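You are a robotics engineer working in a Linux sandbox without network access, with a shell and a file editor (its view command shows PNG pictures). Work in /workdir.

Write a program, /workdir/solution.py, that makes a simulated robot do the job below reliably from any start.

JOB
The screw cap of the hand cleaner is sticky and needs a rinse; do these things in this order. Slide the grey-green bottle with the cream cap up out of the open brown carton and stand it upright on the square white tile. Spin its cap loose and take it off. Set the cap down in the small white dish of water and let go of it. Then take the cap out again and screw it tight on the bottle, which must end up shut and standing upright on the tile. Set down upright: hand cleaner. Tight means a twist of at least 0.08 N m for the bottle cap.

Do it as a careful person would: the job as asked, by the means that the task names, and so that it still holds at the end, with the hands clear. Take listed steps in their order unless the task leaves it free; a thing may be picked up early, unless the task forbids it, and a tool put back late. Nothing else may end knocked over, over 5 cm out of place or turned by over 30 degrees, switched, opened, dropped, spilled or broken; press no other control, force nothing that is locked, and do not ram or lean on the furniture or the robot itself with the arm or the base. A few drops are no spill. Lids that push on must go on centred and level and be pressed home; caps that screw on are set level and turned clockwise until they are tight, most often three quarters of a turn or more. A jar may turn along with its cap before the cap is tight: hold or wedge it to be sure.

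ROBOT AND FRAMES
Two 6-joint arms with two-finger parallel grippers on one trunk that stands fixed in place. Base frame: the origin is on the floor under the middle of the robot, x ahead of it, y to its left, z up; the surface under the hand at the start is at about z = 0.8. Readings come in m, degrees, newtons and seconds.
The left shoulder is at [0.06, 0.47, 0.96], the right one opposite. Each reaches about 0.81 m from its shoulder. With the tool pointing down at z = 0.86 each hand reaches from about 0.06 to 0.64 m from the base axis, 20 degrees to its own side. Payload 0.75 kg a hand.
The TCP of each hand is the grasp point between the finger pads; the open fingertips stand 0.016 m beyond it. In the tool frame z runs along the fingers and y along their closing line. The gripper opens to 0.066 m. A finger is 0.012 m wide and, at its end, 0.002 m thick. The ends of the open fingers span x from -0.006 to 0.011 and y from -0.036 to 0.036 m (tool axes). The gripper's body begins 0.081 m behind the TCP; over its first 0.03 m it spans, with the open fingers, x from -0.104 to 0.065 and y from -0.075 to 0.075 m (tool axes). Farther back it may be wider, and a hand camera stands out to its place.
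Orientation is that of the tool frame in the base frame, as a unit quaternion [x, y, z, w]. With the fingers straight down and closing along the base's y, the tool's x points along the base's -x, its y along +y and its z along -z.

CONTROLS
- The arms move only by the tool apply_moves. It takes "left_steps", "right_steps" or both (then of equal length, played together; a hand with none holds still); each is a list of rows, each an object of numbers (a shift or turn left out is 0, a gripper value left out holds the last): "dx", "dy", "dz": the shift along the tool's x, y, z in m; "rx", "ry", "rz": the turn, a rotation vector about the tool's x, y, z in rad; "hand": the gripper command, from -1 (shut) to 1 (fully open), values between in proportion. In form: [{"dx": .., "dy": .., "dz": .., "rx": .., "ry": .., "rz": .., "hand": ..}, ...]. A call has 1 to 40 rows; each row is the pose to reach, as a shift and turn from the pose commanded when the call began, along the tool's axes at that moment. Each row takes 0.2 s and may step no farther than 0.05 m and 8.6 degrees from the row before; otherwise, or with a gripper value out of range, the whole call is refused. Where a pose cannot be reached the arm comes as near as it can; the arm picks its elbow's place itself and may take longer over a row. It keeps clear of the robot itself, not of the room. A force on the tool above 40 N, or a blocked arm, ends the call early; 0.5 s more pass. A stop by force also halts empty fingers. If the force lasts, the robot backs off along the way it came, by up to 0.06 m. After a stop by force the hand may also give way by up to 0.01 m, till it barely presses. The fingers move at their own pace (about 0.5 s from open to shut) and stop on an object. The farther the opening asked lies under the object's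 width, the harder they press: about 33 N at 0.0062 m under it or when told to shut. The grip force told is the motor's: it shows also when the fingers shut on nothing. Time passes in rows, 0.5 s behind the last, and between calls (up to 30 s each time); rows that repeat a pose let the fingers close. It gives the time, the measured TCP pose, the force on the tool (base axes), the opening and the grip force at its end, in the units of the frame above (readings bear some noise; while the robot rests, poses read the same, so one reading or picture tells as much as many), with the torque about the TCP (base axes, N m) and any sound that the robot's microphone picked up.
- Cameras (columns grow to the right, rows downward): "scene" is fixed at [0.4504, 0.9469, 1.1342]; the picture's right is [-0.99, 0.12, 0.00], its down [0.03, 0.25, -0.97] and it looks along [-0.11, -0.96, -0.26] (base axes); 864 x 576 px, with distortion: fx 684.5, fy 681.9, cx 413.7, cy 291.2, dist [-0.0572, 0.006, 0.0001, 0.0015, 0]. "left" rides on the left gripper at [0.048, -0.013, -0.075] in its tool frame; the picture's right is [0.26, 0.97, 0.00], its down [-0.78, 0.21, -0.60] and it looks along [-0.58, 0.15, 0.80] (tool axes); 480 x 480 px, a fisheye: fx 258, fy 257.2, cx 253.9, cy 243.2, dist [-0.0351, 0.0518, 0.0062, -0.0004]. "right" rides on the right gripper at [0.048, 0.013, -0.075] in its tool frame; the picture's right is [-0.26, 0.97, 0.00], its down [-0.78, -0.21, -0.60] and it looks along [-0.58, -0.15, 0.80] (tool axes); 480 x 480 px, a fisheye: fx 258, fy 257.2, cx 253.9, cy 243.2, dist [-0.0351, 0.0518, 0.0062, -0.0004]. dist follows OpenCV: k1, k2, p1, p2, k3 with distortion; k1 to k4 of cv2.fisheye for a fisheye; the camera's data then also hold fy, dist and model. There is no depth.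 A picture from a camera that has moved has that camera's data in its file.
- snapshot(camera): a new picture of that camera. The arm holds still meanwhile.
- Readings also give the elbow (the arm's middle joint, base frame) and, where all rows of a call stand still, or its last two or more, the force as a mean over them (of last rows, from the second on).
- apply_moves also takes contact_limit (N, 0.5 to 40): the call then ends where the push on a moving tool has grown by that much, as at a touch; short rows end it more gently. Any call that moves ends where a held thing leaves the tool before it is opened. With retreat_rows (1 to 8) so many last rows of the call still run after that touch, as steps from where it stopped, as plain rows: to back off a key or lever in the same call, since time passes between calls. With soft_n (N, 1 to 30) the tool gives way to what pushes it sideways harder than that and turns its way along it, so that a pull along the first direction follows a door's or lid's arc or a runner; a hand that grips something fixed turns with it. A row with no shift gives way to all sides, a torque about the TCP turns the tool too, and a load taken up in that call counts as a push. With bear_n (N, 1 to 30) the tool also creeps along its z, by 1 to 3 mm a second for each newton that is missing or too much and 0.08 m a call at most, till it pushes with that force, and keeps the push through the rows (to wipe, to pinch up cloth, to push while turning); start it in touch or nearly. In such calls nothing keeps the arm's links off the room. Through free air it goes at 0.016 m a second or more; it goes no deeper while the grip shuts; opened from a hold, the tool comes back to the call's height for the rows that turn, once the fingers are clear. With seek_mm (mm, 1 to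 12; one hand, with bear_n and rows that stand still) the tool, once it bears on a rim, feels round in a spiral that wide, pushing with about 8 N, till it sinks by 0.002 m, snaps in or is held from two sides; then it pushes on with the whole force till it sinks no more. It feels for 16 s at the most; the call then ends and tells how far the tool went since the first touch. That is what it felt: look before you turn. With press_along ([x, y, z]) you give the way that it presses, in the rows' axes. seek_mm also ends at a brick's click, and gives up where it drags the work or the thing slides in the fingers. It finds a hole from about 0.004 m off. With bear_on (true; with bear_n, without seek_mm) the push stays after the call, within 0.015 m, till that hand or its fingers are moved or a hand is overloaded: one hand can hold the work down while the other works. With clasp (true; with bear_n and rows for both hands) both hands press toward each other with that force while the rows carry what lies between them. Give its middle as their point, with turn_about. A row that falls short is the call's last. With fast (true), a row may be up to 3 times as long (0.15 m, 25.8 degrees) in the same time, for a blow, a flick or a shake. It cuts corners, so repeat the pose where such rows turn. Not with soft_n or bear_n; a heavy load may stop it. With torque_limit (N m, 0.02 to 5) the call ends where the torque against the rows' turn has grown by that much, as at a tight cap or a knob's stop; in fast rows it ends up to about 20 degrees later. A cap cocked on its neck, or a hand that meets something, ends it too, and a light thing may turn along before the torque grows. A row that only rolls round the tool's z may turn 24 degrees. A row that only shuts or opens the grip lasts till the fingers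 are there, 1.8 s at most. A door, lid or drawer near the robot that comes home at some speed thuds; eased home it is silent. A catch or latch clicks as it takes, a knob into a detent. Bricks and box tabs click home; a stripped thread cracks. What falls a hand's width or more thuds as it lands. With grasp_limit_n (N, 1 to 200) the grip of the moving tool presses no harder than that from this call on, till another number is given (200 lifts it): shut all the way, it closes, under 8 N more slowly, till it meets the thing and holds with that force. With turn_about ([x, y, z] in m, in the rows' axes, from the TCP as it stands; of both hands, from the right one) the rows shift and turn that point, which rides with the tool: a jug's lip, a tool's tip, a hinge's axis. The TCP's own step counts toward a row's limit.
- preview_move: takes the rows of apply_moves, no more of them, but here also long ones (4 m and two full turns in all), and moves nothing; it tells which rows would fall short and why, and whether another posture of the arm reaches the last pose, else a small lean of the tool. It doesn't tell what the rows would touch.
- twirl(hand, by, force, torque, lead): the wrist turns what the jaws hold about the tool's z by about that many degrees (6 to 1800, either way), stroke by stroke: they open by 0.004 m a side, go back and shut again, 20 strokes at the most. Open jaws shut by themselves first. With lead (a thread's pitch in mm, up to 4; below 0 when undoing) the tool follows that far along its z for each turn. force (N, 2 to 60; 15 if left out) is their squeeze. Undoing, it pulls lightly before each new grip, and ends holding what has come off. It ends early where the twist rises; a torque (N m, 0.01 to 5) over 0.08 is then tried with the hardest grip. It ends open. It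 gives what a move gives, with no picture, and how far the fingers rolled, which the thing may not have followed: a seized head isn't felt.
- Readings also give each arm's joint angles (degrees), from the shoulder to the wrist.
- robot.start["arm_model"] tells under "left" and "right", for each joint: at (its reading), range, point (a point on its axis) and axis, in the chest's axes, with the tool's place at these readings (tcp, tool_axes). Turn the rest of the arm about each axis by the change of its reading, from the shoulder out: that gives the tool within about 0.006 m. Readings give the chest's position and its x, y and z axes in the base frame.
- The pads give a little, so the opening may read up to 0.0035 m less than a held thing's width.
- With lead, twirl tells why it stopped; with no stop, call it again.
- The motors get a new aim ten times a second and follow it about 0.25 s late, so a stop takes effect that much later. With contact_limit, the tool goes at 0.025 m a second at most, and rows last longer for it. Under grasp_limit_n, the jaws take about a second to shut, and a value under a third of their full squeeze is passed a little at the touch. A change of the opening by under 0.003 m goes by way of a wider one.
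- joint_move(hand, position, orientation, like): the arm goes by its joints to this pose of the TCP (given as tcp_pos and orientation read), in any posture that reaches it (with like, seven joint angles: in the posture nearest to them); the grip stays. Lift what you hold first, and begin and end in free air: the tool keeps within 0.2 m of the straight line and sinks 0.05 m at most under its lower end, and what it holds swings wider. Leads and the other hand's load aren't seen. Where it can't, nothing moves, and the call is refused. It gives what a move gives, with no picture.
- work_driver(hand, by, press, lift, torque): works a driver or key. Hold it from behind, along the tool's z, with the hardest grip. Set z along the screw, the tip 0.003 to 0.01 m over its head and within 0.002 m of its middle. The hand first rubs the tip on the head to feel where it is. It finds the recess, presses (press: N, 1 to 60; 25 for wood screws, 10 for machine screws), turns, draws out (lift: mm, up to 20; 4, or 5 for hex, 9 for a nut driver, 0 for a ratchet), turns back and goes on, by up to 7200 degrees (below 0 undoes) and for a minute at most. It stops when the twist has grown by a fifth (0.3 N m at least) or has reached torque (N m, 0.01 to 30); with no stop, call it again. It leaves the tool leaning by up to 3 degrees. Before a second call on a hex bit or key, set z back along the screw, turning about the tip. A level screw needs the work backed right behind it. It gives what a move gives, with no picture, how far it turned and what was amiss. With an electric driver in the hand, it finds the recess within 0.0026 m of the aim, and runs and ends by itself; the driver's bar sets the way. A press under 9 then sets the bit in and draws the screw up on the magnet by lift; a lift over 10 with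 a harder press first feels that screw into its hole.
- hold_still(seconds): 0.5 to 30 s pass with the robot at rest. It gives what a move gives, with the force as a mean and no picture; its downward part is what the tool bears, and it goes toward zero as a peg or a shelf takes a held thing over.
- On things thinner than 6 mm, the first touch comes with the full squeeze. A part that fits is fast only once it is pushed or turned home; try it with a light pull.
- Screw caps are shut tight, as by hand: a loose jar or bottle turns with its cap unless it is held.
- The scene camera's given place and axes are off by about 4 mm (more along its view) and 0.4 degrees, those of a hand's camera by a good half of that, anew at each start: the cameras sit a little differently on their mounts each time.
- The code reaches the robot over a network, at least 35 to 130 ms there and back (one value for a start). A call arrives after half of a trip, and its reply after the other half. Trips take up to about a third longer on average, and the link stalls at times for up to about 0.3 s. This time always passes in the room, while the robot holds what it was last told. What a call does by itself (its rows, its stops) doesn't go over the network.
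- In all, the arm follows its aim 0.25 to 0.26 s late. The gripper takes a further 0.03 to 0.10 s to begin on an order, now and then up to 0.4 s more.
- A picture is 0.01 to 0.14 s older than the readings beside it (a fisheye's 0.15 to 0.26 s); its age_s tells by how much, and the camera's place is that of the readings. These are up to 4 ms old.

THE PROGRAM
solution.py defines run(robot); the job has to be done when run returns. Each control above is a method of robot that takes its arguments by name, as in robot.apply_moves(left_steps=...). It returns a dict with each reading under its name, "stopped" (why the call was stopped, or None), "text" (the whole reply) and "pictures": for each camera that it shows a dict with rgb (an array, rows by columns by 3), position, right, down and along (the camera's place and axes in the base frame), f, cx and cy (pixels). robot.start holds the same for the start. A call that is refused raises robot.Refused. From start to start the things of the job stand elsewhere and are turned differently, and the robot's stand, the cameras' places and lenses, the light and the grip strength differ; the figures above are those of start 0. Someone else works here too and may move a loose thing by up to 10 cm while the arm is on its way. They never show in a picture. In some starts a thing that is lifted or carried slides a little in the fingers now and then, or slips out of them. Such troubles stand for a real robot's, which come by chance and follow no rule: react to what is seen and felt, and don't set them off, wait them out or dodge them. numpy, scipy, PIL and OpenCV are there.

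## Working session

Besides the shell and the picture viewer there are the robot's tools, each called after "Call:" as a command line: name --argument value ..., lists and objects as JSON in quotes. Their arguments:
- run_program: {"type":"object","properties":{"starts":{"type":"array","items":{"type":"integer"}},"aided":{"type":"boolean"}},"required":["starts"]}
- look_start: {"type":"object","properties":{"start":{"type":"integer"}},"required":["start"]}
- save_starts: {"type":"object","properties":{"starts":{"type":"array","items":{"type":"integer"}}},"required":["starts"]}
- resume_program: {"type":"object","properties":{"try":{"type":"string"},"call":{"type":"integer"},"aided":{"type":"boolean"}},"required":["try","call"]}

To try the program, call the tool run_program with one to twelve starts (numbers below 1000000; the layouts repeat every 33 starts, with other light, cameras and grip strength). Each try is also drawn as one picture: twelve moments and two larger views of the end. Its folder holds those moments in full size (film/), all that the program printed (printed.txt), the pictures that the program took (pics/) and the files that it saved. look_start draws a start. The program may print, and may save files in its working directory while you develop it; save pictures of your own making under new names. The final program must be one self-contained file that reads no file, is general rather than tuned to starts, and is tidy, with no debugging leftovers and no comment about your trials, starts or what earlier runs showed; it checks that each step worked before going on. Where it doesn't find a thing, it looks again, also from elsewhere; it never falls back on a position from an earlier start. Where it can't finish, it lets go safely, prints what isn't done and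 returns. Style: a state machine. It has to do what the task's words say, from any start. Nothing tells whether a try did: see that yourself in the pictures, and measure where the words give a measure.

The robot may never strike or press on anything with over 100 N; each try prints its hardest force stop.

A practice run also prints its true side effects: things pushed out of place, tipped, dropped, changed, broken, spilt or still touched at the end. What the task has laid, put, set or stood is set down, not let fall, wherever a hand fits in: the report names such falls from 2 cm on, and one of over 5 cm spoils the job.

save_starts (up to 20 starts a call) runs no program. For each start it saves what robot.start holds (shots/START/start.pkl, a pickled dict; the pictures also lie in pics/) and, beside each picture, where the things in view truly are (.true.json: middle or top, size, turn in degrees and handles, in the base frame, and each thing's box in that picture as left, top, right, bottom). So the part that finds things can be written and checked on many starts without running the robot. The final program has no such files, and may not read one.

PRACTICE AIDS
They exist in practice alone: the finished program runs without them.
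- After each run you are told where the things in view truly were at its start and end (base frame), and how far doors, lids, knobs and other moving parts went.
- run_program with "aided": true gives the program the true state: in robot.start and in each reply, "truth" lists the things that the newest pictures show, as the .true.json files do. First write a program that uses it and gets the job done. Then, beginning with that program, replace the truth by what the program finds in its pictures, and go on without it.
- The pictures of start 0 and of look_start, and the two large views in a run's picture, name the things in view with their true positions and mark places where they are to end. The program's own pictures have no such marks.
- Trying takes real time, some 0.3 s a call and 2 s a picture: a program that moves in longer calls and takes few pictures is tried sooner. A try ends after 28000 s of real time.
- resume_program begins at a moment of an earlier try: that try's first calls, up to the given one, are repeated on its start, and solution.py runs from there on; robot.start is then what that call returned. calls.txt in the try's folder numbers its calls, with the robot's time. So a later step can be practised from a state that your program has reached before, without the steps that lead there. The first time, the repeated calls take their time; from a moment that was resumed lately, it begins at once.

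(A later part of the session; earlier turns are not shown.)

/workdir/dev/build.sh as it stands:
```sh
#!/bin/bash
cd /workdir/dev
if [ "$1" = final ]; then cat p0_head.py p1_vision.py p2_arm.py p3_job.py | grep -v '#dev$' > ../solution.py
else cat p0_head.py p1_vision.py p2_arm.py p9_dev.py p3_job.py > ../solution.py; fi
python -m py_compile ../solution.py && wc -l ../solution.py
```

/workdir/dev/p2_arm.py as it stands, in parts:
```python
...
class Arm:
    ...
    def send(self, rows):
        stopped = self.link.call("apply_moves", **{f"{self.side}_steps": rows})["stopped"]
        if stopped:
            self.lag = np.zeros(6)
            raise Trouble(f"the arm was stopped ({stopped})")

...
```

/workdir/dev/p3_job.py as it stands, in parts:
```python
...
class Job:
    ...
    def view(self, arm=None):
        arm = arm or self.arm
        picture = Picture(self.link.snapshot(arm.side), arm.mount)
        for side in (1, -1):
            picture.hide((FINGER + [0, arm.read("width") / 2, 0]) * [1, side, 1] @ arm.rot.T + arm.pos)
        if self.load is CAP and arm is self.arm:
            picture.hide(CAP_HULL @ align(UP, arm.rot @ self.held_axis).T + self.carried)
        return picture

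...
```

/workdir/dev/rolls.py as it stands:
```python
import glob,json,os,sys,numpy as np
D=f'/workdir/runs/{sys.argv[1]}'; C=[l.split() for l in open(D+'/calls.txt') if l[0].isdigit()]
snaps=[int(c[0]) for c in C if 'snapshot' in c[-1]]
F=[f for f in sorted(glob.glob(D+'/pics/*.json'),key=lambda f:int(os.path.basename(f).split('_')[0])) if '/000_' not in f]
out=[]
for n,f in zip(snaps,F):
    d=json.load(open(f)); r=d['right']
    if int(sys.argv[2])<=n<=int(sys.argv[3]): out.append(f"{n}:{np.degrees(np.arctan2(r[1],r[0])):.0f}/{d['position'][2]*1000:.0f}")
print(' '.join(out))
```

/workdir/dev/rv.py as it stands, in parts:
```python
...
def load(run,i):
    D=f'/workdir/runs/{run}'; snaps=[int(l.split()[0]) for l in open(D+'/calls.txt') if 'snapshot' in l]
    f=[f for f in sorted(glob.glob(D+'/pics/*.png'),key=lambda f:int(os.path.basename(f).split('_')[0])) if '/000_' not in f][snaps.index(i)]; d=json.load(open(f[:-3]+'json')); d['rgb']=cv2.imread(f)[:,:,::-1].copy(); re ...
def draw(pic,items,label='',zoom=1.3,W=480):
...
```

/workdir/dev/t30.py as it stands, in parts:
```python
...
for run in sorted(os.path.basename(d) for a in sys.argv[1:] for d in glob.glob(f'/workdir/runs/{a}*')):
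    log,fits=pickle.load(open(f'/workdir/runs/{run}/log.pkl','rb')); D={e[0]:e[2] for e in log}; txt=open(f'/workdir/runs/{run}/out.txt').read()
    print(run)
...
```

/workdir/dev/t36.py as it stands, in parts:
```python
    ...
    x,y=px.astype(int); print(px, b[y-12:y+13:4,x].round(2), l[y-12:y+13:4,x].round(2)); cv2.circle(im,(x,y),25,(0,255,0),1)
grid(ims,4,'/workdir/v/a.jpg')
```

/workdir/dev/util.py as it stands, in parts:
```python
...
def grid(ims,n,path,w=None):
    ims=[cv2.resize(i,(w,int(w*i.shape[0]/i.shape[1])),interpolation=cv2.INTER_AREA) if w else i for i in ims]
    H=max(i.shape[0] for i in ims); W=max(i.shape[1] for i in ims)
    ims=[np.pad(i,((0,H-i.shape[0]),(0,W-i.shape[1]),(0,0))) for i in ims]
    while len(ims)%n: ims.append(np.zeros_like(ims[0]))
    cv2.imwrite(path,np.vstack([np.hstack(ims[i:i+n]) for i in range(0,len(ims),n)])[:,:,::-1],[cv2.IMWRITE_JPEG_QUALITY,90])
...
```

Call:
run_program --starts '[62011,62012,62013,62014,62015,62016,62017,62018,62019,62020,62021]'

```text
start 62011: the program ran to its end; ended at 408 s after 168 calls; force stops 0; side effects: none; picture: runs/045_start62011/film.png
truly, at the start (base frame, m): hand cleaner bottle middle [0.495, -0.112, 0.869], turned 66.0 degrees; baking tile top [0.487, 0.075, 0.805], turned 12.0 degrees; bottle cap middle [0.495, -0.112, 0.936], turned 66.0 degrees; mixing dish top [0.46, 0.246, 0.804], turned 80.0 degrees; baking tile middle [0.487, 0.075, 0.803], turned 12.0 degrees; mixing dish middle [0.46, 0.246, 0.813], turned 80.0 degrees; open carton middle [0.5, -0.12, 0.842], turned 90.0 degrees
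truly, at the end (base frame, m): hand cleaner bottle middle [0.483, -0.043, 0.871], turned 74.0 degrees; baking tile top [0.487, 0.075, 0.805], turned 12.0 degrees; bottle cap middle [0.48, -0.072, 0.931], turned 74.0 degrees; mixing dish top [0.46, 0.246, 0.804], turned 80.0 degrees; mixing dish middle [0.46, 0.246, 0.813], turned 80.0 degrees; open carton middle [0.499, -0.153, 0.842], turned 93.0 degrees
Setback: the arm was stopped (stopped in row 13 (right hand): the held thing left the tool; the commanded pose is now the measured one).
Setback: cannot find the bottle and the tile.
Setback: cannot find the bottle and the tile.
Setback: cannot find the bottle and the tile.
Setback: cannot find the bottle and the tile.
Setback: cannot find the bottle and the tile.
Setback: the bottle is not where it was.
Setback: cannot find the bottle and the tile.
Setback: cannot find the bottle and the tile.
Setback: cannot find the bottle and the tile.
Setback: cannot find the bottle and the tile.
Setback: cannot find the bottle and the tile.
Setback: cannot find the bottle and the tile.
Not done: standing the bottle on the tile, rinsing the cap.

start 62012: the program ran to its end; ended at 442 s after 253 calls; force stops 0; side effects: none; picture: runs/045_start62012/film.png
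truly, at the start (base frame, m): hand cleaner bottle middle [0.495, -0.062, 0.869], turned 66.0 degrees; baking tile top [0.374, 0.108, 0.805], turned 180.0 degrees; bottle cap middle [0.495, -0.062, 0.936], turned 66.0 degrees; mixing dish top [0.543, 0.208, 0.804], turned 22.0 degrees; open carton middle [0.5, -0.07, 0.842], turned 90.0 degrees; baking tile middle [0.374, 0.108, 0.803], turned 180.0 degrees; mixing dish middle [0.543, 0.208, 0.813], turned 22.0 degrees
truly, at the end (base frame, m): hand cleaner bottle middle [0.362, 0.092, 0.871], turned -151.0 degrees; baking tile top [0.374, 0.108, 0.805], turned 179.0 degrees; bottle cap middle [0.362, 0.092, 0.938], turned -44.0 degrees; mixing dish top [0.542, 0.209, 0.804], turned 22.0 degrees; top left small parts cabinet drawer middle [0.65, 0.43, 1.048], slid to 0.0 (shut 0.0, open 0.125); second left small parts cabinet drawer middle [0.65, 0.43, 0.975], slid to 0.0 (shut 0.0, open 0.125); marbled clay charm middle [0.649, 0.43, 0.96], turned 180.0 degrees; top second small parts cabinet drawer middle [0.65, 0.527, 1.048], slid to 0.0 (shut 0.0, open 0.125); second second small parts cabinet drawer middle [0.65, 0.527, 0.975], slid to 0.0 (shut 0.0, open 0.125); third left small parts cabinet drawer middle [0.65, 0.43, 0.902], slid to 0.0 (shut 0.0, open 0.125); marbled clay charm middle [0.649, 0.527, 0.96], turned -170.0 degrees; baking tile middle [0.374, 0.108, 0.803], turned 179.0 degrees; mixing dish middle [0.542, 0.209, 0.813], turned 22.0 degrees; open carton middle [0.5, -0.07, 0.842], turned 90.0 degrees; marbled clay charm middle [0.649, 0.43, 0.887], turned 140.0 degrees
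truly, parts that move: top left small parts cabinet drawer slides from 0 (shut) to 125 (open) mm: 0 at the start, 0 to 0 on the way, 0 at the end; second left small parts cabinet drawer slides from 0 (shut) to 125 (open) mm: 0 at the start, 0 to 0 on the way, 0 at the end; top second small parts cabinet drawer slides from 0 (shut) to 125 (open) mm: 0 at the start, 0 to 0 on the way, 0 at the end; second second small parts cabinet drawer slides from 0 (shut) to 125 (open) mm: 0 at the start, 0 to 0 on the way, 0 at the end; third left small parts cabinet drawer slides from 0 (shut) to 125 (open) mm: 0 at the start, 0 to 0 on the way, 0 at the end; third second small parts cabinet drawer slides from 0 (shut) to 125 (open) mm: 0 at the start, 0 to 0 on the way, 0 at the end; bottom left small parts cabinet drawer slides from 0 (shut) to 125 (open) mm: 0 at the start, 0 to 0 on the way, 0 at the end
The cap is rinsed and tight, and the bottle stands on the tile.

start 62013: the program ran to its end; ended at 456 s after 260 calls; force stops 0; side effects: none; picture: runs/045_start62013/film.png
truly, at the start (base frame, m): hand cleaner bottle middle [0.495, -0.062, 0.869], turned 66.0 degrees; baking tile top [0.534, 0.125, 0.805], turned -142.0 degrees; bottle cap middle [0.495, -0.062, 0.936], turned 66.0 degrees; mixing dish top [0.445, 0.316, 0.804], turned -102.0 degrees; open carton middle [0.5, -0.07, 0.842], turned 90.0 degrees; mixing dish middle [0.445, 0.316, 0.813], turned -102.0 degrees; baking tile middle [0.534, 0.125, 0.803], turned -142.0 degrees
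truly, at the end (base frame, m): hand cleaner bottle middle [0.534, 0.125, 0.871], turned -16.0 degrees; baking tile top [0.534, 0.125, 0.805], turned -142.0 degrees; bottle cap middle [0.534, 0.125, 0.938], turned 22.0 degrees; mixing dish top [0.445, 0.315, 0.804], turned -102.0 degrees; mixing dish middle [0.445, 0.315, 0.813], turned -102.0 degrees; open carton middle [0.5, -0.07, 0.842], turned 90.0 degrees
The cap is rinsed and tight, and the bottle stands on the tile.

start 62014: the program ran to its end; ended at 575 s after 328 calls; force stops 0; side effects: none; picture: runs/045_start62014/film.png
truly, at the start (base frame, m): hand cleaner bottle middle [0.495, -0.062, 0.869], turned 66.0 degrees; baking tile top [0.424, 0.121, 0.805], turned -22.0 degrees; bottle cap middle [0.495, -0.062, 0.936], turned 66.0 degrees; mixing dish top [0.422, 0.394, 0.804], turned 99.0 degrees; open carton middle [0.5, -0.07, 0.842], turned 90.0 degrees; baking tile middle [0.424, 0.121, 0.803], turned -22.0 degrees; mixing dish middle [0.422, 0.394, 0.813], turned 99.0 degrees; top left small parts cabinet drawer middle [0.65, 0.43, 1.048], slid to 0.0 (shut 0.0, open 0.125); second left small parts cabinet drawer middle [0.65, 0.43, 0.975], slid to 0.0 (shut 0.0, open 0.125); marbled clay charm middle [0.649, 0.43, 0.96], turned 180.0 degrees
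truly, at the end (base frame, m): hand cleaner bottle middle [0.433, 0.121, 0.871], turned 92.0 degrees; baking tile top [0.425, 0.121, 0.805], turned -22.0 degrees; bottle cap middle [0.433, 0.121, 0.938], turned -155.0 degrees; mixing dish top [0.422, 0.394, 0.804], turned 99.0 degrees; top left small parts cabinet drawer middle [0.65, 0.43, 1.048], slid to 0.0 (shut 0.0, open 0.125); mixing dish middle [0.422, 0.394, 0.813], turned 99.0 degrees; second left small parts cabinet drawer middle [0.65, 0.43, 0.975], slid to 0.0 (shut 0.0, open 0.125); marbled clay charm middle [0.649, 0.43, 0.96], turned 180.0 degrees; open carton middle [0.5, -0.07, 0.842], turned 90.0 degrees; third left small parts cabinet drawer middle [0.65, 0.43, 0.902], slid to 0.0 (shut 0.0, open 0.125); baking tile middle [0.425, 0.121, 0.803], turned -22.0 degrees; marbled clay charm middle [0.649, 0.43, 0.887], turned 140.0 degrees
truly, parts that move: top left small parts cabinet drawer slides from 0 (shut) to 125 (open) mm: 0 at the start, 0 to 0 on the way, 0 at the end; second left small parts cabinet drawer slides from 0 (shut) to 125 (open) mm: 0 at the start, 0 to 0 on the way, 0 at the end; third left small parts cabinet drawer slides from 0 (shut) to 125 (open) mm: 0 at the start, 0 to 0 on the way, 0 at the end
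The cap is rinsed and tight, and the bottle stands on the tile.

start 62015: the program ran to its end; ended at 460 s after 264 calls; force stops 0; side effects: none; picture: runs/045_start62015/film.png
truly, at the start (base frame, m): hand cleaner bottle middle [0.495, -0.062, 0.869], turned 66.0 degrees; baking tile top [0.516, 0.119, 0.805], turned -112.0 degrees; bottle cap middle [0.495, -0.062, 0.936], turned 66.0 degrees; mixing dish top [0.531, 0.298, 0.804], turned 104.0 degrees; open carton middle [0.5, -0.07, 0.842], turned 90.0 degrees; baking tile middle [0.516, 0.119, 0.803], turned -112.0 degrees; mixing dish middle [0.531, 0.298, 0.813], turned 104.0 degrees; top left small parts cabinet drawer middle [0.65, 0.43, 1.048], slid to 0.0 (shut 0.0, open 0.125); second left small parts cabinet drawer middle [0.65, 0.43, 0.975], slid to 0.0 (shut 0.0, open 0.125)
truly, at the end (base frame, m): hand cleaner bottle middle [0.489, 0.14, 0.871], turned -16.0 degrees; baking tile top [0.516, 0.119, 0.805], turned -112.0 degrees; bottle cap middle [0.489, 0.14, 0.938], turned 100.0 degrees; mixing dish top [0.532, 0.298, 0.804], turned 106.0 degrees; top left small parts cabinet drawer middle [0.65, 0.43, 1.048], slid to 0.0 (shut 0.0, open 0.125); second left small parts cabinet drawer middle [0.65, 0.43, 0.975], slid to 0.0 (shut 0.0, open 0.125); open carton middle [0.5, -0.07, 0.842], turned 90.0 degrees; mixing dish middle [0.532, 0.298, 0.813], turned 106.0 degrees; third left small parts cabinet drawer middle [0.65, 0.43, 0.902], slid to 0.0 (shut 0.0, open 0.125)
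truly, parts that move: top left small parts cabinet drawer slides from 0 (shut) to 125 (open) mm: 0 at the start, 0 to 0 on the way, 0 at the end; second left small parts cabinet drawer slides from 0 (shut) to 125 (open) mm: 0 at the start, 0 to 0 on the way, 0 at the end; third left small parts cabinet drawer slides from 0 (shut) to 125 (open) mm: 0 at the start, 0 to 0 on the way, 0 at the end; bottom left small parts cabinet drawer slides from 0 (shut) to 125 (open) mm: 0 at the start, 0 to 0 on the way, 0 at the end; bottom second small parts cabinet drawer slides from 0 (shut) to 125 (open) mm: 0 at the start, 0 to 0 on the way, 0 at the end
The cap is rinsed and tight, and the bottle stands on the tile.

start 62016: the program ran to its end; ended at 476 s after 284 calls; force stops 0; side effects: none; picture: runs/045_start62016/film.png
truly, at the start (base frame, m): hand cleaner bottle middle [0.495, -0.062, 0.869], turned 66.0 degrees; baking tile top [0.41, 0.145, 0.805], turned 89.0 degrees; bottle cap middle [0.495, -0.062, 0.936], turned 66.0 degrees; mixing dish top [0.405, 0.319, 0.804], turned -160.0 degrees; baking tile middle [0.41, 0.145, 0.803], turned 89.0 degrees; mixing dish middle [0.405, 0.319, 0.813], turned -160.0 degrees; open carton middle [0.5, -0.07, 0.842], turned 90.0 degrees
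truly, at the end (base frame, m): hand cleaner bottle middle [0.407, 0.139, 0.871], turned -118.0 degrees; baking tile top [0.41, 0.145, 0.805], turned 89.0 degrees; bottle cap middle [0.407, 0.139, 0.938], turned 2.0 degrees; mixing dish top [0.405, 0.319, 0.804], turned -160.0 degrees; mixing dish middle [0.405, 0.319, 0.813], turned -160.0 degrees; baking tile middle [0.41, 0.145, 0.803], turned 89.0 degrees; open carton middle [0.5, -0.07, 0.842], turned 90.0 degrees
The cap is rinsed and tight, and the bottle stands on the tile.

start 62017: the program ran to its end; ended at 572 s after 340 calls; force stops 0; side effects: none; picture: runs/045_start62017/film.png
truly, at the start (base frame, m): hand cleaner bottle middle [0.545, -0.062, 0.869], turned 66.0 degrees; baking tile top [0.593, 0.14, 0.805], turned 111.0 degrees; bottle cap middle [0.545, -0.062, 0.936], turned 66.0 degrees; mixing dish top [0.571, 0.351, 0.804], turned 167.0 degrees; mixing dish middle [0.571, 0.351, 0.813], turned 167.0 degrees; baking tile middle [0.593, 0.14, 0.803], turned 111.0 degrees; top left small parts cabinet drawer middle [0.7, 0.43, 1.048], slid to 0.0 (shut 0.0, open 0.125); second left small parts cabinet drawer middle [0.7, 0.43, 0.975], slid to 0.0 (shut 0.0, open 0.125); marbled clay charm middle [0.699, 0.43, 0.96], turned 180.0 degrees; open carton middle [0.55, -0.07, 0.842], turned 90.0 degrees; third left small parts cabinet drawer middle [0.7, 0.43, 0.902], slid to 0.0 (shut 0.0, open 0.125); marbled clay charm middle [0.699, 0.43, 0.887], turned 140.0 degrees
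truly, at the end (base frame, m): hand cleaner bottle middle [0.591, 0.139, 0.871], turned -27.0 degrees; baking tile top [0.593, 0.14, 0.805], turned 111.0 degrees; bottle cap middle [0.591, 0.139, 0.938], turned 36.0 degrees; mixing dish top [0.556, 0.346, 0.804], turned 164.0 degrees; top left small parts cabinet drawer middle [0.7, 0.43, 1.048], slid to 0.0 (shut 0.0, open 0.125); mixing dish middle [0.556, 0.346, 0.813], turned 164.0 degrees; second left small parts cabinet drawer middle [0.7, 0.43, 0.975], slid to 0.0 (shut 0.0, open 0.125); open carton middle [0.55, -0.07, 0.842], turned 90.0 degrees; marbled clay charm middle [0.699, 0.43, 0.96], turned 180.0 degrees
truly, parts that move: top left small parts cabinet drawer slides from 0 (shut) to 125 (open) mm: 0 at the start, 0 to 0 on the way, 0 at the end; second left small parts cabinet drawer slides from 0 (shut) to 125 (open) mm: 0 at the start, 0 to 0 on the way, 0 at the end; third left small parts cabinet drawer slides from 0 (shut) to 125 (open) mm: 0 at the start, 0 to 0 on the way, 0 at the end; bottom left small parts cabinet drawer slides from 0 (shut) to 125 (open) mm: 0 at the start, 0 to 0 on the way, 0 at the end; third second small parts cabinet drawer slides from 0 (shut) to 125 (open) mm: 0 at the start, 0 to 0 on the way, 0 at the end; bottom second small parts cabinet drawer slides from 0 (shut) to 125 (open) mm: 0 at the start, 0 to 0 on the way, 0 at the end
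Setback: lost sight of what the hand works on.
Setback: lost sight of what the hand works on.
The cap is rinsed and tight, and the bottle stands on the tile.

start 62018: the program ran to its end; ended at 505 s after 308 calls; force stops 0; side effects: none; picture: runs/045_start62018/film.png
truly, at the start (base frame, m): hand cleaner bottle middle [0.495, -0.012, 0.869], turned 66.0 degrees; baking tile top [0.527, 0.173, 0.805], turned -97.0 degrees; bottle cap middle [0.495, -0.012, 0.936], turned 66.0 degrees; mixing dish top [0.417, 0.392, 0.804], turned 74.0 degrees; baking tile middle [0.527, 0.173, 0.803], turned -97.0 degrees; open carton middle [0.5, -0.02, 0.842], turned 90.0 degrees; mixing dish middle [0.417, 0.392, 0.813], turned 74.0 degrees
truly, at the end (base frame, m): hand cleaner bottle middle [0.509, 0.198, 0.871], turned -40.0 degrees; baking tile top [0.527, 0.173, 0.805], turned -97.0 degrees; bottle cap middle [0.509, 0.198, 0.938], turned 103.0 degrees; mixing dish top [0.417, 0.392, 0.804], turned 74.0 degrees; mixing dish middle [0.417, 0.392, 0.813], turned 74.0 degrees; open carton middle [0.5, -0.02, 0.842], turned 90.0 degrees; baking tile middle [0.527, 0.173, 0.803], turned -97.0 degrees
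The cap is rinsed and tight, and the bottle stands on the tile.

start 62019: the program ran to its end; ended at 461 s after 271 calls; force stops 0; side effects: none; picture: runs/045_start62019/film.png
truly, at the start (base frame, m): hand cleaner bottle middle [0.495, -0.112, 0.869], turned 66.0 degrees; baking tile top [0.418, 0.074, 0.805], turned 168.0 degrees; bottle cap middle [0.495, -0.112, 0.936], turned 66.0 degrees; mixing dish top [0.439, 0.288, 0.804], turned 79.0 degrees; baking tile middle [0.418, 0.074, 0.803], turned 168.0 degrees; mixing dish middle [0.439, 0.288, 0.813], turned 79.0 degrees; open carton middle [0.5, -0.12, 0.842], turned 90.0 degrees
truly, at the end (base frame, m): hand cleaner bottle middle [0.414, 0.104, 0.871], turned -92.0 degrees; baking tile top [0.418, 0.074, 0.805], turned 168.0 degrees; bottle cap middle [0.414, 0.104, 0.938], turned 23.0 degrees; mixing dish top [0.439, 0.288, 0.804], turned 79.0 degrees; mixing dish middle [0.439, 0.288, 0.813], turned 79.0 degrees; open carton middle [0.5, -0.12, 0.842], turned 90.0 degrees; baking tile middle [0.418, 0.074, 0.803], turned 168.0 degrees
truly, parts that move: bottom left small parts cabinet drawer slides from 0 (shut) to 125 (open) mm: 0 at the start, 0 to 0 on the way, 0 at the end
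The cap is rinsed and tight, and the bottle stands on the tile.

start 62020: the program ran to its end; ended at 442 s after 253 calls; force stops 0; side effects: none; picture: runs/045_start62020/film.png
truly, at the start (base frame, m): hand cleaner bottle middle [0.545, -0.112, 0.869], turned 66.0 degrees; baking tile top [0.512, 0.056, 0.805], turned -87.0 degrees; bottle cap middle [0.545, -0.112, 0.936], turned 66.0 degrees; mixing dish top [0.408, 0.232, 0.804], turned 19.0 degrees; open carton middle [0.55, -0.12, 0.842], turned 90.0 degrees; mixing dish middle [0.408, 0.232, 0.813], turned 19.0 degrees; baking tile middle [0.512, 0.056, 0.803], turned -87.0 degrees
truly, at the end (base frame, m): hand cleaner bottle middle [0.513, 0.053, 0.871], turned -62.0 degrees; baking tile top [0.512, 0.056, 0.805], turned -87.0 degrees; bottle cap middle [0.513, 0.053, 0.938], turned -21.0 degrees; mixing dish top [0.408, 0.232, 0.804], turned 19.0 degrees; mixing dish middle [0.408, 0.232, 0.813], turned 19.0 degrees; top left small parts cabinet drawer middle [0.7, 0.38, 1.048], slid to 0.0 (shut 0.0, open 0.125); second left small parts cabinet drawer middle [0.7, 0.38, 0.975], slid to 0.0 (shut 0.0, open 0.125); marbled clay charm middle [0.699, 0.38, 0.96], turned -180.0 degrees; open carton middle [0.55, -0.12, 0.842], turned 90.0 degrees
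truly, parts that move: top left small parts cabinet drawer slides from 0 (shut) to 125 (open) mm: 0 at the start, 0 to 0 on the way, 0 at the end; second left small parts cabinet drawer slides from 0 (shut) to 125 (open) mm: 0 at the start, 0 to 0 on the way, 0 at the end
The cap is rinsed and tight, and the bottle stands on the tile.

start 62021: the program ran to its end; ended at 492 s after 290 calls; force stops 0; side effects: none; picture: runs/045_start62021/film.png
truly, at the start (base frame, m): hand cleaner bottle middle [0.495, -0.062, 0.869], turned 66.0 degrees; baking tile top [0.519, 0.12, 0.805], turned -111.0 degrees; bottle cap middle [0.495, -0.062, 0.936], turned 66.0 degrees; mixing dish top [0.539, 0.329, 0.804], turned 118.0 degrees; open carton middle [0.5, -0.07, 0.842], turned 90.0 degrees; baking tile middle [0.519, 0.12, 0.803], turned -111.0 degrees; mixing dish middle [0.539, 0.329, 0.813], turned 118.0 degrees; top left small parts cabinet drawer middle [0.65, 0.43, 1.048], slid to 0.0 (shut 0.0, open 0.125); second left small parts cabinet drawer middle [0.65, 0.43, 0.975], slid to 0.0 (shut 0.0, open 0.125); marbled clay charm middle [0.649, 0.43, 0.96], turned 180.0 degrees; third left small parts cabinet drawer middle [0.65, 0.43, 0.902], slid to 0.0 (shut 0.0, open 0.125); marbled clay charm middle [0.649, 0.43, 0.887], turned 140.0 degrees; bottom left small parts cabinet drawer middle [0.65, 0.43, 0.829], slid to 0.0 (shut 0.0, open 0.125); spool of waxed cord middle [0.649, 0.429, 0.824], turned 90.0 degrees
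truly, at the end (base frame, m): hand cleaner bottle middle [0.498, 0.144, 0.871], turned -141.0 degrees; baking tile top [0.519, 0.12, 0.805], turned -111.0 degrees; bottle cap middle [0.498, 0.144, 0.938], turned -19.0 degrees; mixing dish top [0.538, 0.33, 0.804], turned 117.0 degrees; top left small parts cabinet drawer middle [0.65, 0.43, 1.048], slid to 0.0 (shut 0.0, open 0.125); second left small parts cabinet drawer middle [0.65, 0.43, 0.975], slid to 0.0 (shut 0.0, open 0.125); marbled clay charm middle [0.649, 0.43, 0.96], turned 180.0 degrees; open carton middle [0.5, -0.07, 0.842], turned 90.0 degrees; mixing dish middle [0.538, 0.33, 0.813], turned 117.0 degrees; third left small parts cabinet drawer middle [0.65, 0.43, 0.902], slid to 0.0 (shut 0.0, open 0.125); marbled clay charm middle [0.649, 0.43, 0.887], turned 140.0 degrees
truly, parts that move: top left small parts cabinet drawer slides from 0 (shut) to 125 (open) mm: 0 at the start, 0 to 0 on the way, 0 at the end; second left small parts cabinet drawer slides from 0 (shut) to 125 (open) mm: 0 at the start, 0 to 0 on the way, 0 at the end; third left small parts cabinet drawer slides from 0 (shut) to 125 (open) mm: 0 at the start, 0 to 0 on the way, 0 at the end; bottom left small parts cabinet drawer slides from 0 (shut) to 125 (open) mm: 0 at the start, 0 to 0 on the way, 0 at the end
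The cap is rinsed and tight, and the bottle stands on the tile.
```

```bash
cd /workdir/dev; head -45 ../runs/045_start62011/calls.txt | tr '\n' ';' | sed 's/apply_moves/m/g; s/snapshot/S/g'; echo; cat > pv.py <<'E'
import sys,os
from util import *
def load(run,i):
    D=f'/workdir/runs/{run}'; snaps=[int(l.split()[0]) for l in open(D+'/calls.txt') if 'snapshot' in l]
    f=[f for f in sorted(glob.glob(D+'/pics/*.png'),key=lambda f:int(os.path.basename(f).split('_')[0])) if '/000_' not in f][snaps.index(i)]; return cv2.imread(f)[:,:,::-1].copy()
ims=[]
for a in sys.argv[1:]:
    if '_' in a: run=a; continue
    im=load(run,int(a)); im=cv2.resize(im,(480,480*im.shape[0]//im.shape[1])); im=np.pad(im,((0,480-im.shape[0]),(0,0),(0,0))); cv2.putText(im,a,(5,20),0,0.6,(0,255,0),2); ims.append(im)
grid(ims,4,'/workdir/v/a.jpg')
E
ls ../runs/045_start62011/film
```

```text
1 5.4 s m;2 8.8 s m;3 8.8 s S;4 15.6 s m;5 17.3 s m;6 17.4 s S;7 21.3 s m;8 23.1 s m;9 23.1 s S;10 25.3 s m;11 25.3 s S;12 26.9 s m;13 28.2 s m;14 29.6 s m;15 31.0 s m;16 31.0 s S;17 32.9 s m;18 34.3 s m;19 34.3 s S;20 36.0 s m;21 37.6 s m;22 40.0 s m;23 40.0 s S;24 43.3 s m;25 44.9 s m;26 48.6 s m;27 48.7 s S;28 52.0 s S;29 57.1 s m;30 57.1 s S;31 62.6 s m;32 62.7 s S;33 68.0 s m;34 68.1 s S;35 73.3 s m;36 73.4 s S;37 75.6 s S;38 79.5 s m;39 79.5 s S;40 81.9 s S;41 86.4 s m;42 86.5 s S;43 91.3 s m;44 91.4 s S;45 96.1 s m;
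00_0s.png
01_27s.png
02_57s.png
03_73s.png
04_101s.png
05_129s.png
06_159s.png
07_199s.png
08_243s.png
09_294s.png
10_359s.png
11_408s.png
```

View /workdir/runs/045_start62011/film.png

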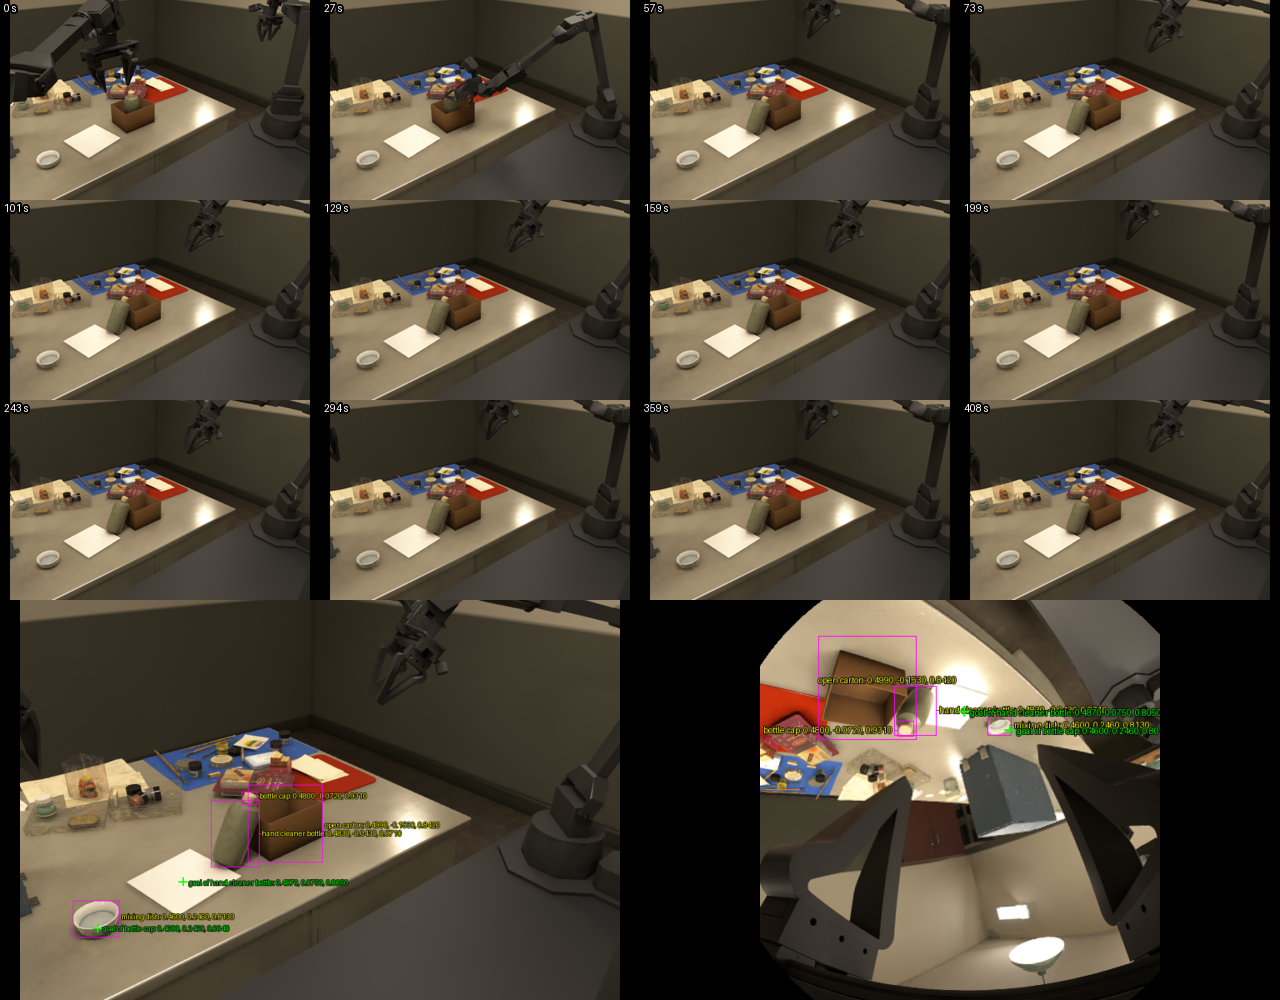

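```bash
cd /workdir/dev; python rolls.py 045_start62017 100 215; ./build.sh >/dev/null
```

```text
101:34/1008 104:34/1003 107:57/1015 109:57/1014 115:57/1014 117:57/1013 122:35/1004 124:35/1007 129:35/1006 131:35/1006 137:35/1008 139:35/1009 144:35/1008 150:35/1008 152:36/1012 159:35/1012 162:36/1011 169:73/1024 173:72/1019 176:73/1031 179:96/1162 181:85/1044 186:-174/974 189:-174/923 191:-174/899 195:-174/926 197:-174/911 199:-174/896 202:-174/890 204:-174/891 207:-174/891 214:72/1090
```

```bash
cd /workdir/dev; ls; wc -l p*.py final_v10.py; cat build.sh; ls /workdir/runs 2>/dev/null | tail -5; ls /workdir | head -40
```

```text
a2.py
a3.py
a4.py
arm.py
bak9
base.py
build.sh
calls.py
common.py
dipoff.py
e1.py
e2.py
e3.py
e4.py
e5.py
e6.py
e7.py
ed.py
eq.py
exp1.txt
exp2.txt
exp3.txt
feas.py
final_v10.py
final_v9.py
hard.py
kin.py
mk_resume.sh
old_p2_arm_v4.py
old_p3_job_v1.py
old_p3_job_v2.py
old_p3_job_v3.py
old_p3_job_v4.py
old_p3_job_v5.py
old_p3_job_v6.py
old_p3_job_v7.py
old_p3_job_v8.py
p0_head.py
p1_vision.py
p2_arm.py
p3_job.py
p9_dev.py
plot.py
pv.py
rolls.py
rv.py
seat.py
shapes.py
sm.sh
st.sh
t1.py
t10.py
t11.py
t12.py
t13.py
t14.py
t15.py
t16.py
t17.py
t18.py
t19.py
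t2.py
t20.py
t21.py
t22.py
t23.py
t24.py
t25.py
t26.py
t27.py
t28.py
t29.py
t3.py
t30.py
t31.py
t32.py
t33.py
t34.py
t35.py
t36.py
t37.py
t38.py
t4.py
t5.py
t6.py
t7.py
t8.py
t9.py
undo.py
util.py
v1.py
v2.py
v3.py
v4.py
v5.py
v6.py
vision.py
vt.py
walk.py
    50 p0_head.py
   266 p1_vision.py
   197 p2_arm.py
   636 p3_job.py
    34 p9_dev.py
     8 plot.py
    10 pv.py
  1124 final_v10.py
  2325 total
#!/bin/bash
cd /workdir/dev
if [ "$1" = final ]; then cat p0_head.py p1_vision.py p2_arm.py p3_job.py | grep -v '#dev$' > ../solution.py
else cat p0_head.py p1_vision.py p2_arm.py p9_dev.py p3_job.py > ../solution.py; fi
python -m py_compile ../solution.py && wc -l ../solution.py
045_start62017
045_start62018
045_start62019
045_start62020
045_start62021
__pycache__
dev
mont.py
pics
runs
shots
show.py
solution.py
start0
v
zoom.py
```

```bash
cd /workdir/dev; cat p0_head.py p2_arm.py
```

```text
"""Rinses the screw cap of the hand cleaner.

Each thing is found by laying a model of its outline on a picture's edges, and a hand is steered by what its own
camera shows. The arm that reaches best carries the bottle while the other one watches the tile. The left hand does
all work on the cap; it keeps the bottle from turning by pressing it onto the tile while it twists.
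"""
import cv2
import numpy as np
from scipy.spatial.transform import Rotation

UP = np.array([0.0, 0.0, 1.0])


def unit(vectors):
    return vectors / np.maximum(np.linalg.norm(vectors, axis=-1, keepdims=True), 1e-9)


def turn(vector):
    return Rotation.from_rotvec(vector).as_matrix()


def rotvec(matrix):
    return Rotation.from_matrix(matrix).as_rotvec()


def spin(degrees, axis=UP):
    return turn(np.radians(degrees) * axis)


def wrap(degrees):
    return (degrees + 180) % 360 - 180


def angle_between(a, b):
    return np.degrees(np.arccos(np.clip(unit(a) @ unit(b), -1, 1)))


def align(a, b):
    """The smallest turn that takes direction a to direction b."""
    return spin(angle_between(a, b), unit(np.cross(a, b)))


def tool_axes(heading, lean):
    """Tool frame that closes level and points down, leaned toward the heading (degrees)."""
    return spin(heading) @ turn([0, -np.radians(lean), 0]) @ np.diag([-1.0, 1.0, -1.0])


def heading_of(frame):
    return np.degrees(np.arctan2(-frame[0, 1], frame[1, 1]))


JOINTS = [0, 1, 3, 4, 5, 6]
STIFFNESS = np.array([4.0, 3.3, 6.0, 1.0, 1.0, 1.0])
ROW_KEYS = ("dx", "dy", "dz", "rx", "ry", "rz")
WRIST_TO_TCP, REACH, LOADED_REACH, SLIGHT_TILT = 0.2, 0.57, 0.555, np.radians(1)


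class Trouble(Exception):
    """A step did not work out."""


def require(condition, complaint):
    if not condition:
        raise Trouble(complaint)


class Link:
    """The robot, with its latest readings."""

    def __init__(self, robot):
        self.robot, self.reading = robot, robot.start

    def call(self, name, **args):
        self.reading = getattr(self.robot, name)(**args)
        DEV.call(name, self.reading)  #dev
        return self.reading

    def snapshot(self, camera):
        reply = self.robot.snapshot(camera=camera)
        DEV.snap(camera, reply)  #dev
        return reply["pictures"][camera]


class Arm:
    def __init__(self, link, side):
        self.link, self.side, self.sign = link, side, 1 if side == "left" else -1
        start = link.robot.start
        model, chest, axes = start["arm_model"][side], np.array(start["chest position"]), np.array(start["chest axes"])
        self.zero = np.array(model["at"])[JOINTS]
        self.points = np.array(model["point"])[JOINTS] @ axes + chest
        self.axes = np.array(model["axis"])[JOINTS] @ axes
        self.axes /= np.linalg.norm(self.axes, axis=1)[:, None]
        self.home = np.array(model["tcp"]) @ axes + chest, turn(rotvec((np.array(model["tool_axes"]) @ axes).T))
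        self.shoulder = self.points[1]
        self.lag, self.aim, self.mount = np.zeros(6), None, np.zeros(3)

    def read(self, name):
        return self.link.reading[f"{self.side}_{name}"]

    @property
    def pos(self):
        return np.array(self.read("tcp_pos"))

    @property
    def rot(self):
        return Rotation.from_quat(self.read("orientation")).as_matrix()

    @property
    def joints(self):
        return self.inverse(self.pos, self.rot, np.array(self.read("joint angles"))[JOINTS])

    def azimuth(self, p):
        return np.degrees(np.arctan2(p[1] - self.shoulder[1], p[0] - self.shoulder[0]))

    def distance(self, p):
        return np.linalg.norm((p - self.shoulder)[:2])

    def inward(self, p):
        return unit((self.shoulder - p) * [1, 1, 0])

    def stretch(self, p, R):
        """How far the wrist is from the shoulder at this pose."""
        return np.linalg.norm(p - WRIST_TO_TCP * R[:, 2] - self.shoulder)

    def calibrate(self, data):
        """Finds how the hand camera sits on its mount from where the fingers show in its picture."""
        picture, edges = Picture(data), FINGER_EDGES + [0, self.read("width") / 2, 0]
        fingers = Wire(np.vstack([edges, edges * [1, -1, 1]]), 0.0015)
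        pos, _, score = locate(picture, fingers, self.pos, self.rot, 0.0025, 0.05, 0.05, 900)
        if score > 0.7:
            self.mount = picture.axes @ (self.pos - pos)
        say('mount', self.mount * 1000, score)  #dev
        return score > 0.7

    def dead_band(self, p, R):
        wrist = p - WRIST_TO_TCP * R[:, 2] - self.shoulder
        return np.array([0.14, 0.35 + 1.8 * np.hypot(*wrist[:2]), 0.24, 0.0, 0.18, 0.0])

    def forward(self, q):
        R, t, axes, points = np.eye(3), np.zeros(3), [], []
        for axis, point, step in zip(self.axes, self.points, turn(self.axes * np.radians(q - self.zero)[:, None])):
            axes.append(R @ axis)
            points.append(R @ point + t)
            t, R = t + R @ (point - step @ point), R @ step
        p = R @ self.home[0] + t
        return p, R @ self.home[1], np.vstack([np.cross(axes, p - np.array(points)).T, WRIST_TO_TCP * np.array(axes).T])

    def inverse(self, p, R, q):
        for _ in range(5):
            p0, R0, J = self.forward(q)
            error = np.r_[p - p0, WRIST_TO_TCP * rotvec(R @ R0.T)]
            q = q + np.degrees(np.linalg.solve(J.T @ J + 1e-4 * np.eye(6), J.T @ error))
        return q

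    def row(self, base, p, R, q, lead):
        """The row that asks for a pose with the joints led by some degrees, and the pose thus commanded."""
        plain_p, plain_R, _ = self.forward(q)
        lead_p, lead_R, _ = self.forward(q + lead)
        aim = p + lead_p - plain_p, lead_R @ plain_R.T @ R
        step = np.r_[base[1].T @ (aim[0] - base[0]), rotvec(base[1].T @ aim[1])]
        return dict(zip(ROW_KEYS, map(float, step))), aim

    def send(self, rows):
        stopped = self.link.call("apply_moves", **{f"{self.side}_steps": rows})["stopped"]
        if stopped:
            self.lag = np.zeros(6)
            raise Trouble(f"the arm was stopped ({stopped})")

    def move(self, p, R, step=0.02, swing=6.0, grip=None):
        """A straight move. Each joint is led by its dead band, which is taken up before the tool sets off."""
        p0, R0, q = self.pos, self.rot, self.joints
        shift, swung = np.asarray(p) - p0, rotvec(R @ R0.T)
        length = max(np.linalg.norm(shift) / step, np.degrees(np.linalg.norm(swung)) / swing)
        count = int(np.clip(np.ceil(length), 2, 36))
        base, lag, rows = self.forward(q + self.lag)[:2], self.lag.copy(), []
        for k in range(1, count + 1):
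            way_p, way_R = p0 + shift * k / count, turn(swung * k / count) @ R0
            before, q = q, self.inverse(way_p, way_R, q)
            way, band = np.sign(q - before), self.dead_band(way_p, way_R)
            slack = way * np.maximum(band - way * lag, 0) * np.clip(np.abs(q - before) * count / 0.06 - 0.5, 0, 1)
            if k == 1 and np.abs(slack).max() > 0.5:
                rows += [self.row(base, p0, R0, before, lag + share * slack)[0] for share in (0.5, 1)]
                lag += slack
            else:
                lag += np.clip(slack, -1.4, 1.4)
            rows.append(self.row(base, way_p, way_R, q, lag)[0])
        rows = [row if grip is None else {**row, "hand": float(grip)} for row in rows + rows[-1:] * 2]
        self.send(rows)
        self.lag = np.clip(q + lag - self.joints, -band, band)

    def travel(self, p, R, **options):
        """A long move; the turn is split so that the wrist rolls the way its range allows."""
        p0, R0 = self.pos, self.rot
        h0, h1 = heading_of(R0), heading_of(R)
        total = wrap(h1 - self.azimuth(p)) + self.azimuth(p) - wrap(h0 - self.azimuth(p0)) - self.azimuth(p0)
        tilt = rotvec(spin(-h1) @ R @ R0.T @ spin(h0))
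        legs = int(abs(total) // 100) + 1
        for f in np.arange(1, legs + 1) / legs:
            self.move(p0 + f * (p - p0), spin(h0 + f * total) @ turn(f * tilt) @ spin(-h0) @ R0, **options)

    def spare_shoulder(self, q, angle):
        """The shift and tilt of the pose at joints q that let the sticky shoulder stay at this angle."""
        J = self.forward(q)[2]
        weighted, step = J * np.array([1, 1, 1, 0.05, 0.05, 1])[:, None], np.radians(angle - q[1])
        others = np.linalg.lstsq(weighted * [1, 0, 1, 1, 1, 1], -weighted[:, 1] * step, rcond=None)[0]
        change = J @ others + J[:, 1] * step
        return change[:3], change[3:] / WRIST_TO_TCP

    def trim(self, p, R, **options):
        """A small correction that leaves out the shoulder where a slight tilt can stand in for it."""
        shift, tilt = self.spare_shoulder(self.inverse(p, R, self.joints), self.joints[1])
        if np.linalg.norm(tilt) < SLIGHT_TILT:
            p, R = p + shift, turn(tilt) @ R
        self.move(p, R, **options)

    def settle(self, p, R, tol=0.001, tries=4, **options):
        for k in range(tries):
            error = (self.pos - p) * [1, 1, 0.6]
            off = np.degrees(np.linalg.norm(rotvec(self.rot @ R.T)))
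            if np.linalg.norm(error) < tol and off < 1.3:
                break
            go = self.trim if np.linalg.norm(error) < 0.006 and off < 3 else self.move
            go(p, R, **options)

    def anchor(self):
        """Begins a run of open-loop rows. The force read in free air shows how shoulder and elbow are preloaded."""
        self.anchored = q = self.joints
        _, R, J = self.forward(q)
        self.aim = self.forward(q + self.lag)[:2]
        self.preload = self.read("wrist_force") @ (np.cross(J[3:].T, R[:, 2]).T - J[:3]) * [0, 1, 1, 0, 0, 0]

    def play(self, poses, push):
        """Open-loop rows through (position, frame, share of the downward push, grip)."""
        rows, q, base = [], self.joints, self.aim
        for p, R, share, grip in poses:
            q = self.inverse(p, R, q)
            shift, tilt = self.spare_shoulder(q, self.anchored[1])
            part = SLIGHT_TILT / max(np.linalg.norm(tilt), SLIGHT_TILT)
            p, R = p + part * shift, turn(part * tilt) @ R
            torques = -self.forward(q)[2][2] * (push * np.array([0, 1, 1.1, 1, 1, 0]) + [0, 2.5, 0, 0, 0, 0])
            row, self.aim = self.row(base, p, R, q, self.lag + share * (torques - self.preload) / STIFFNESS)
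            rows.append({**row, "hand": float(grip)})
        self.send(rows)

    def grip(self, value):
        self.link.call("apply_moves", **{f"{self.side}_steps": [{"hand": float(value)}] * 3})
```

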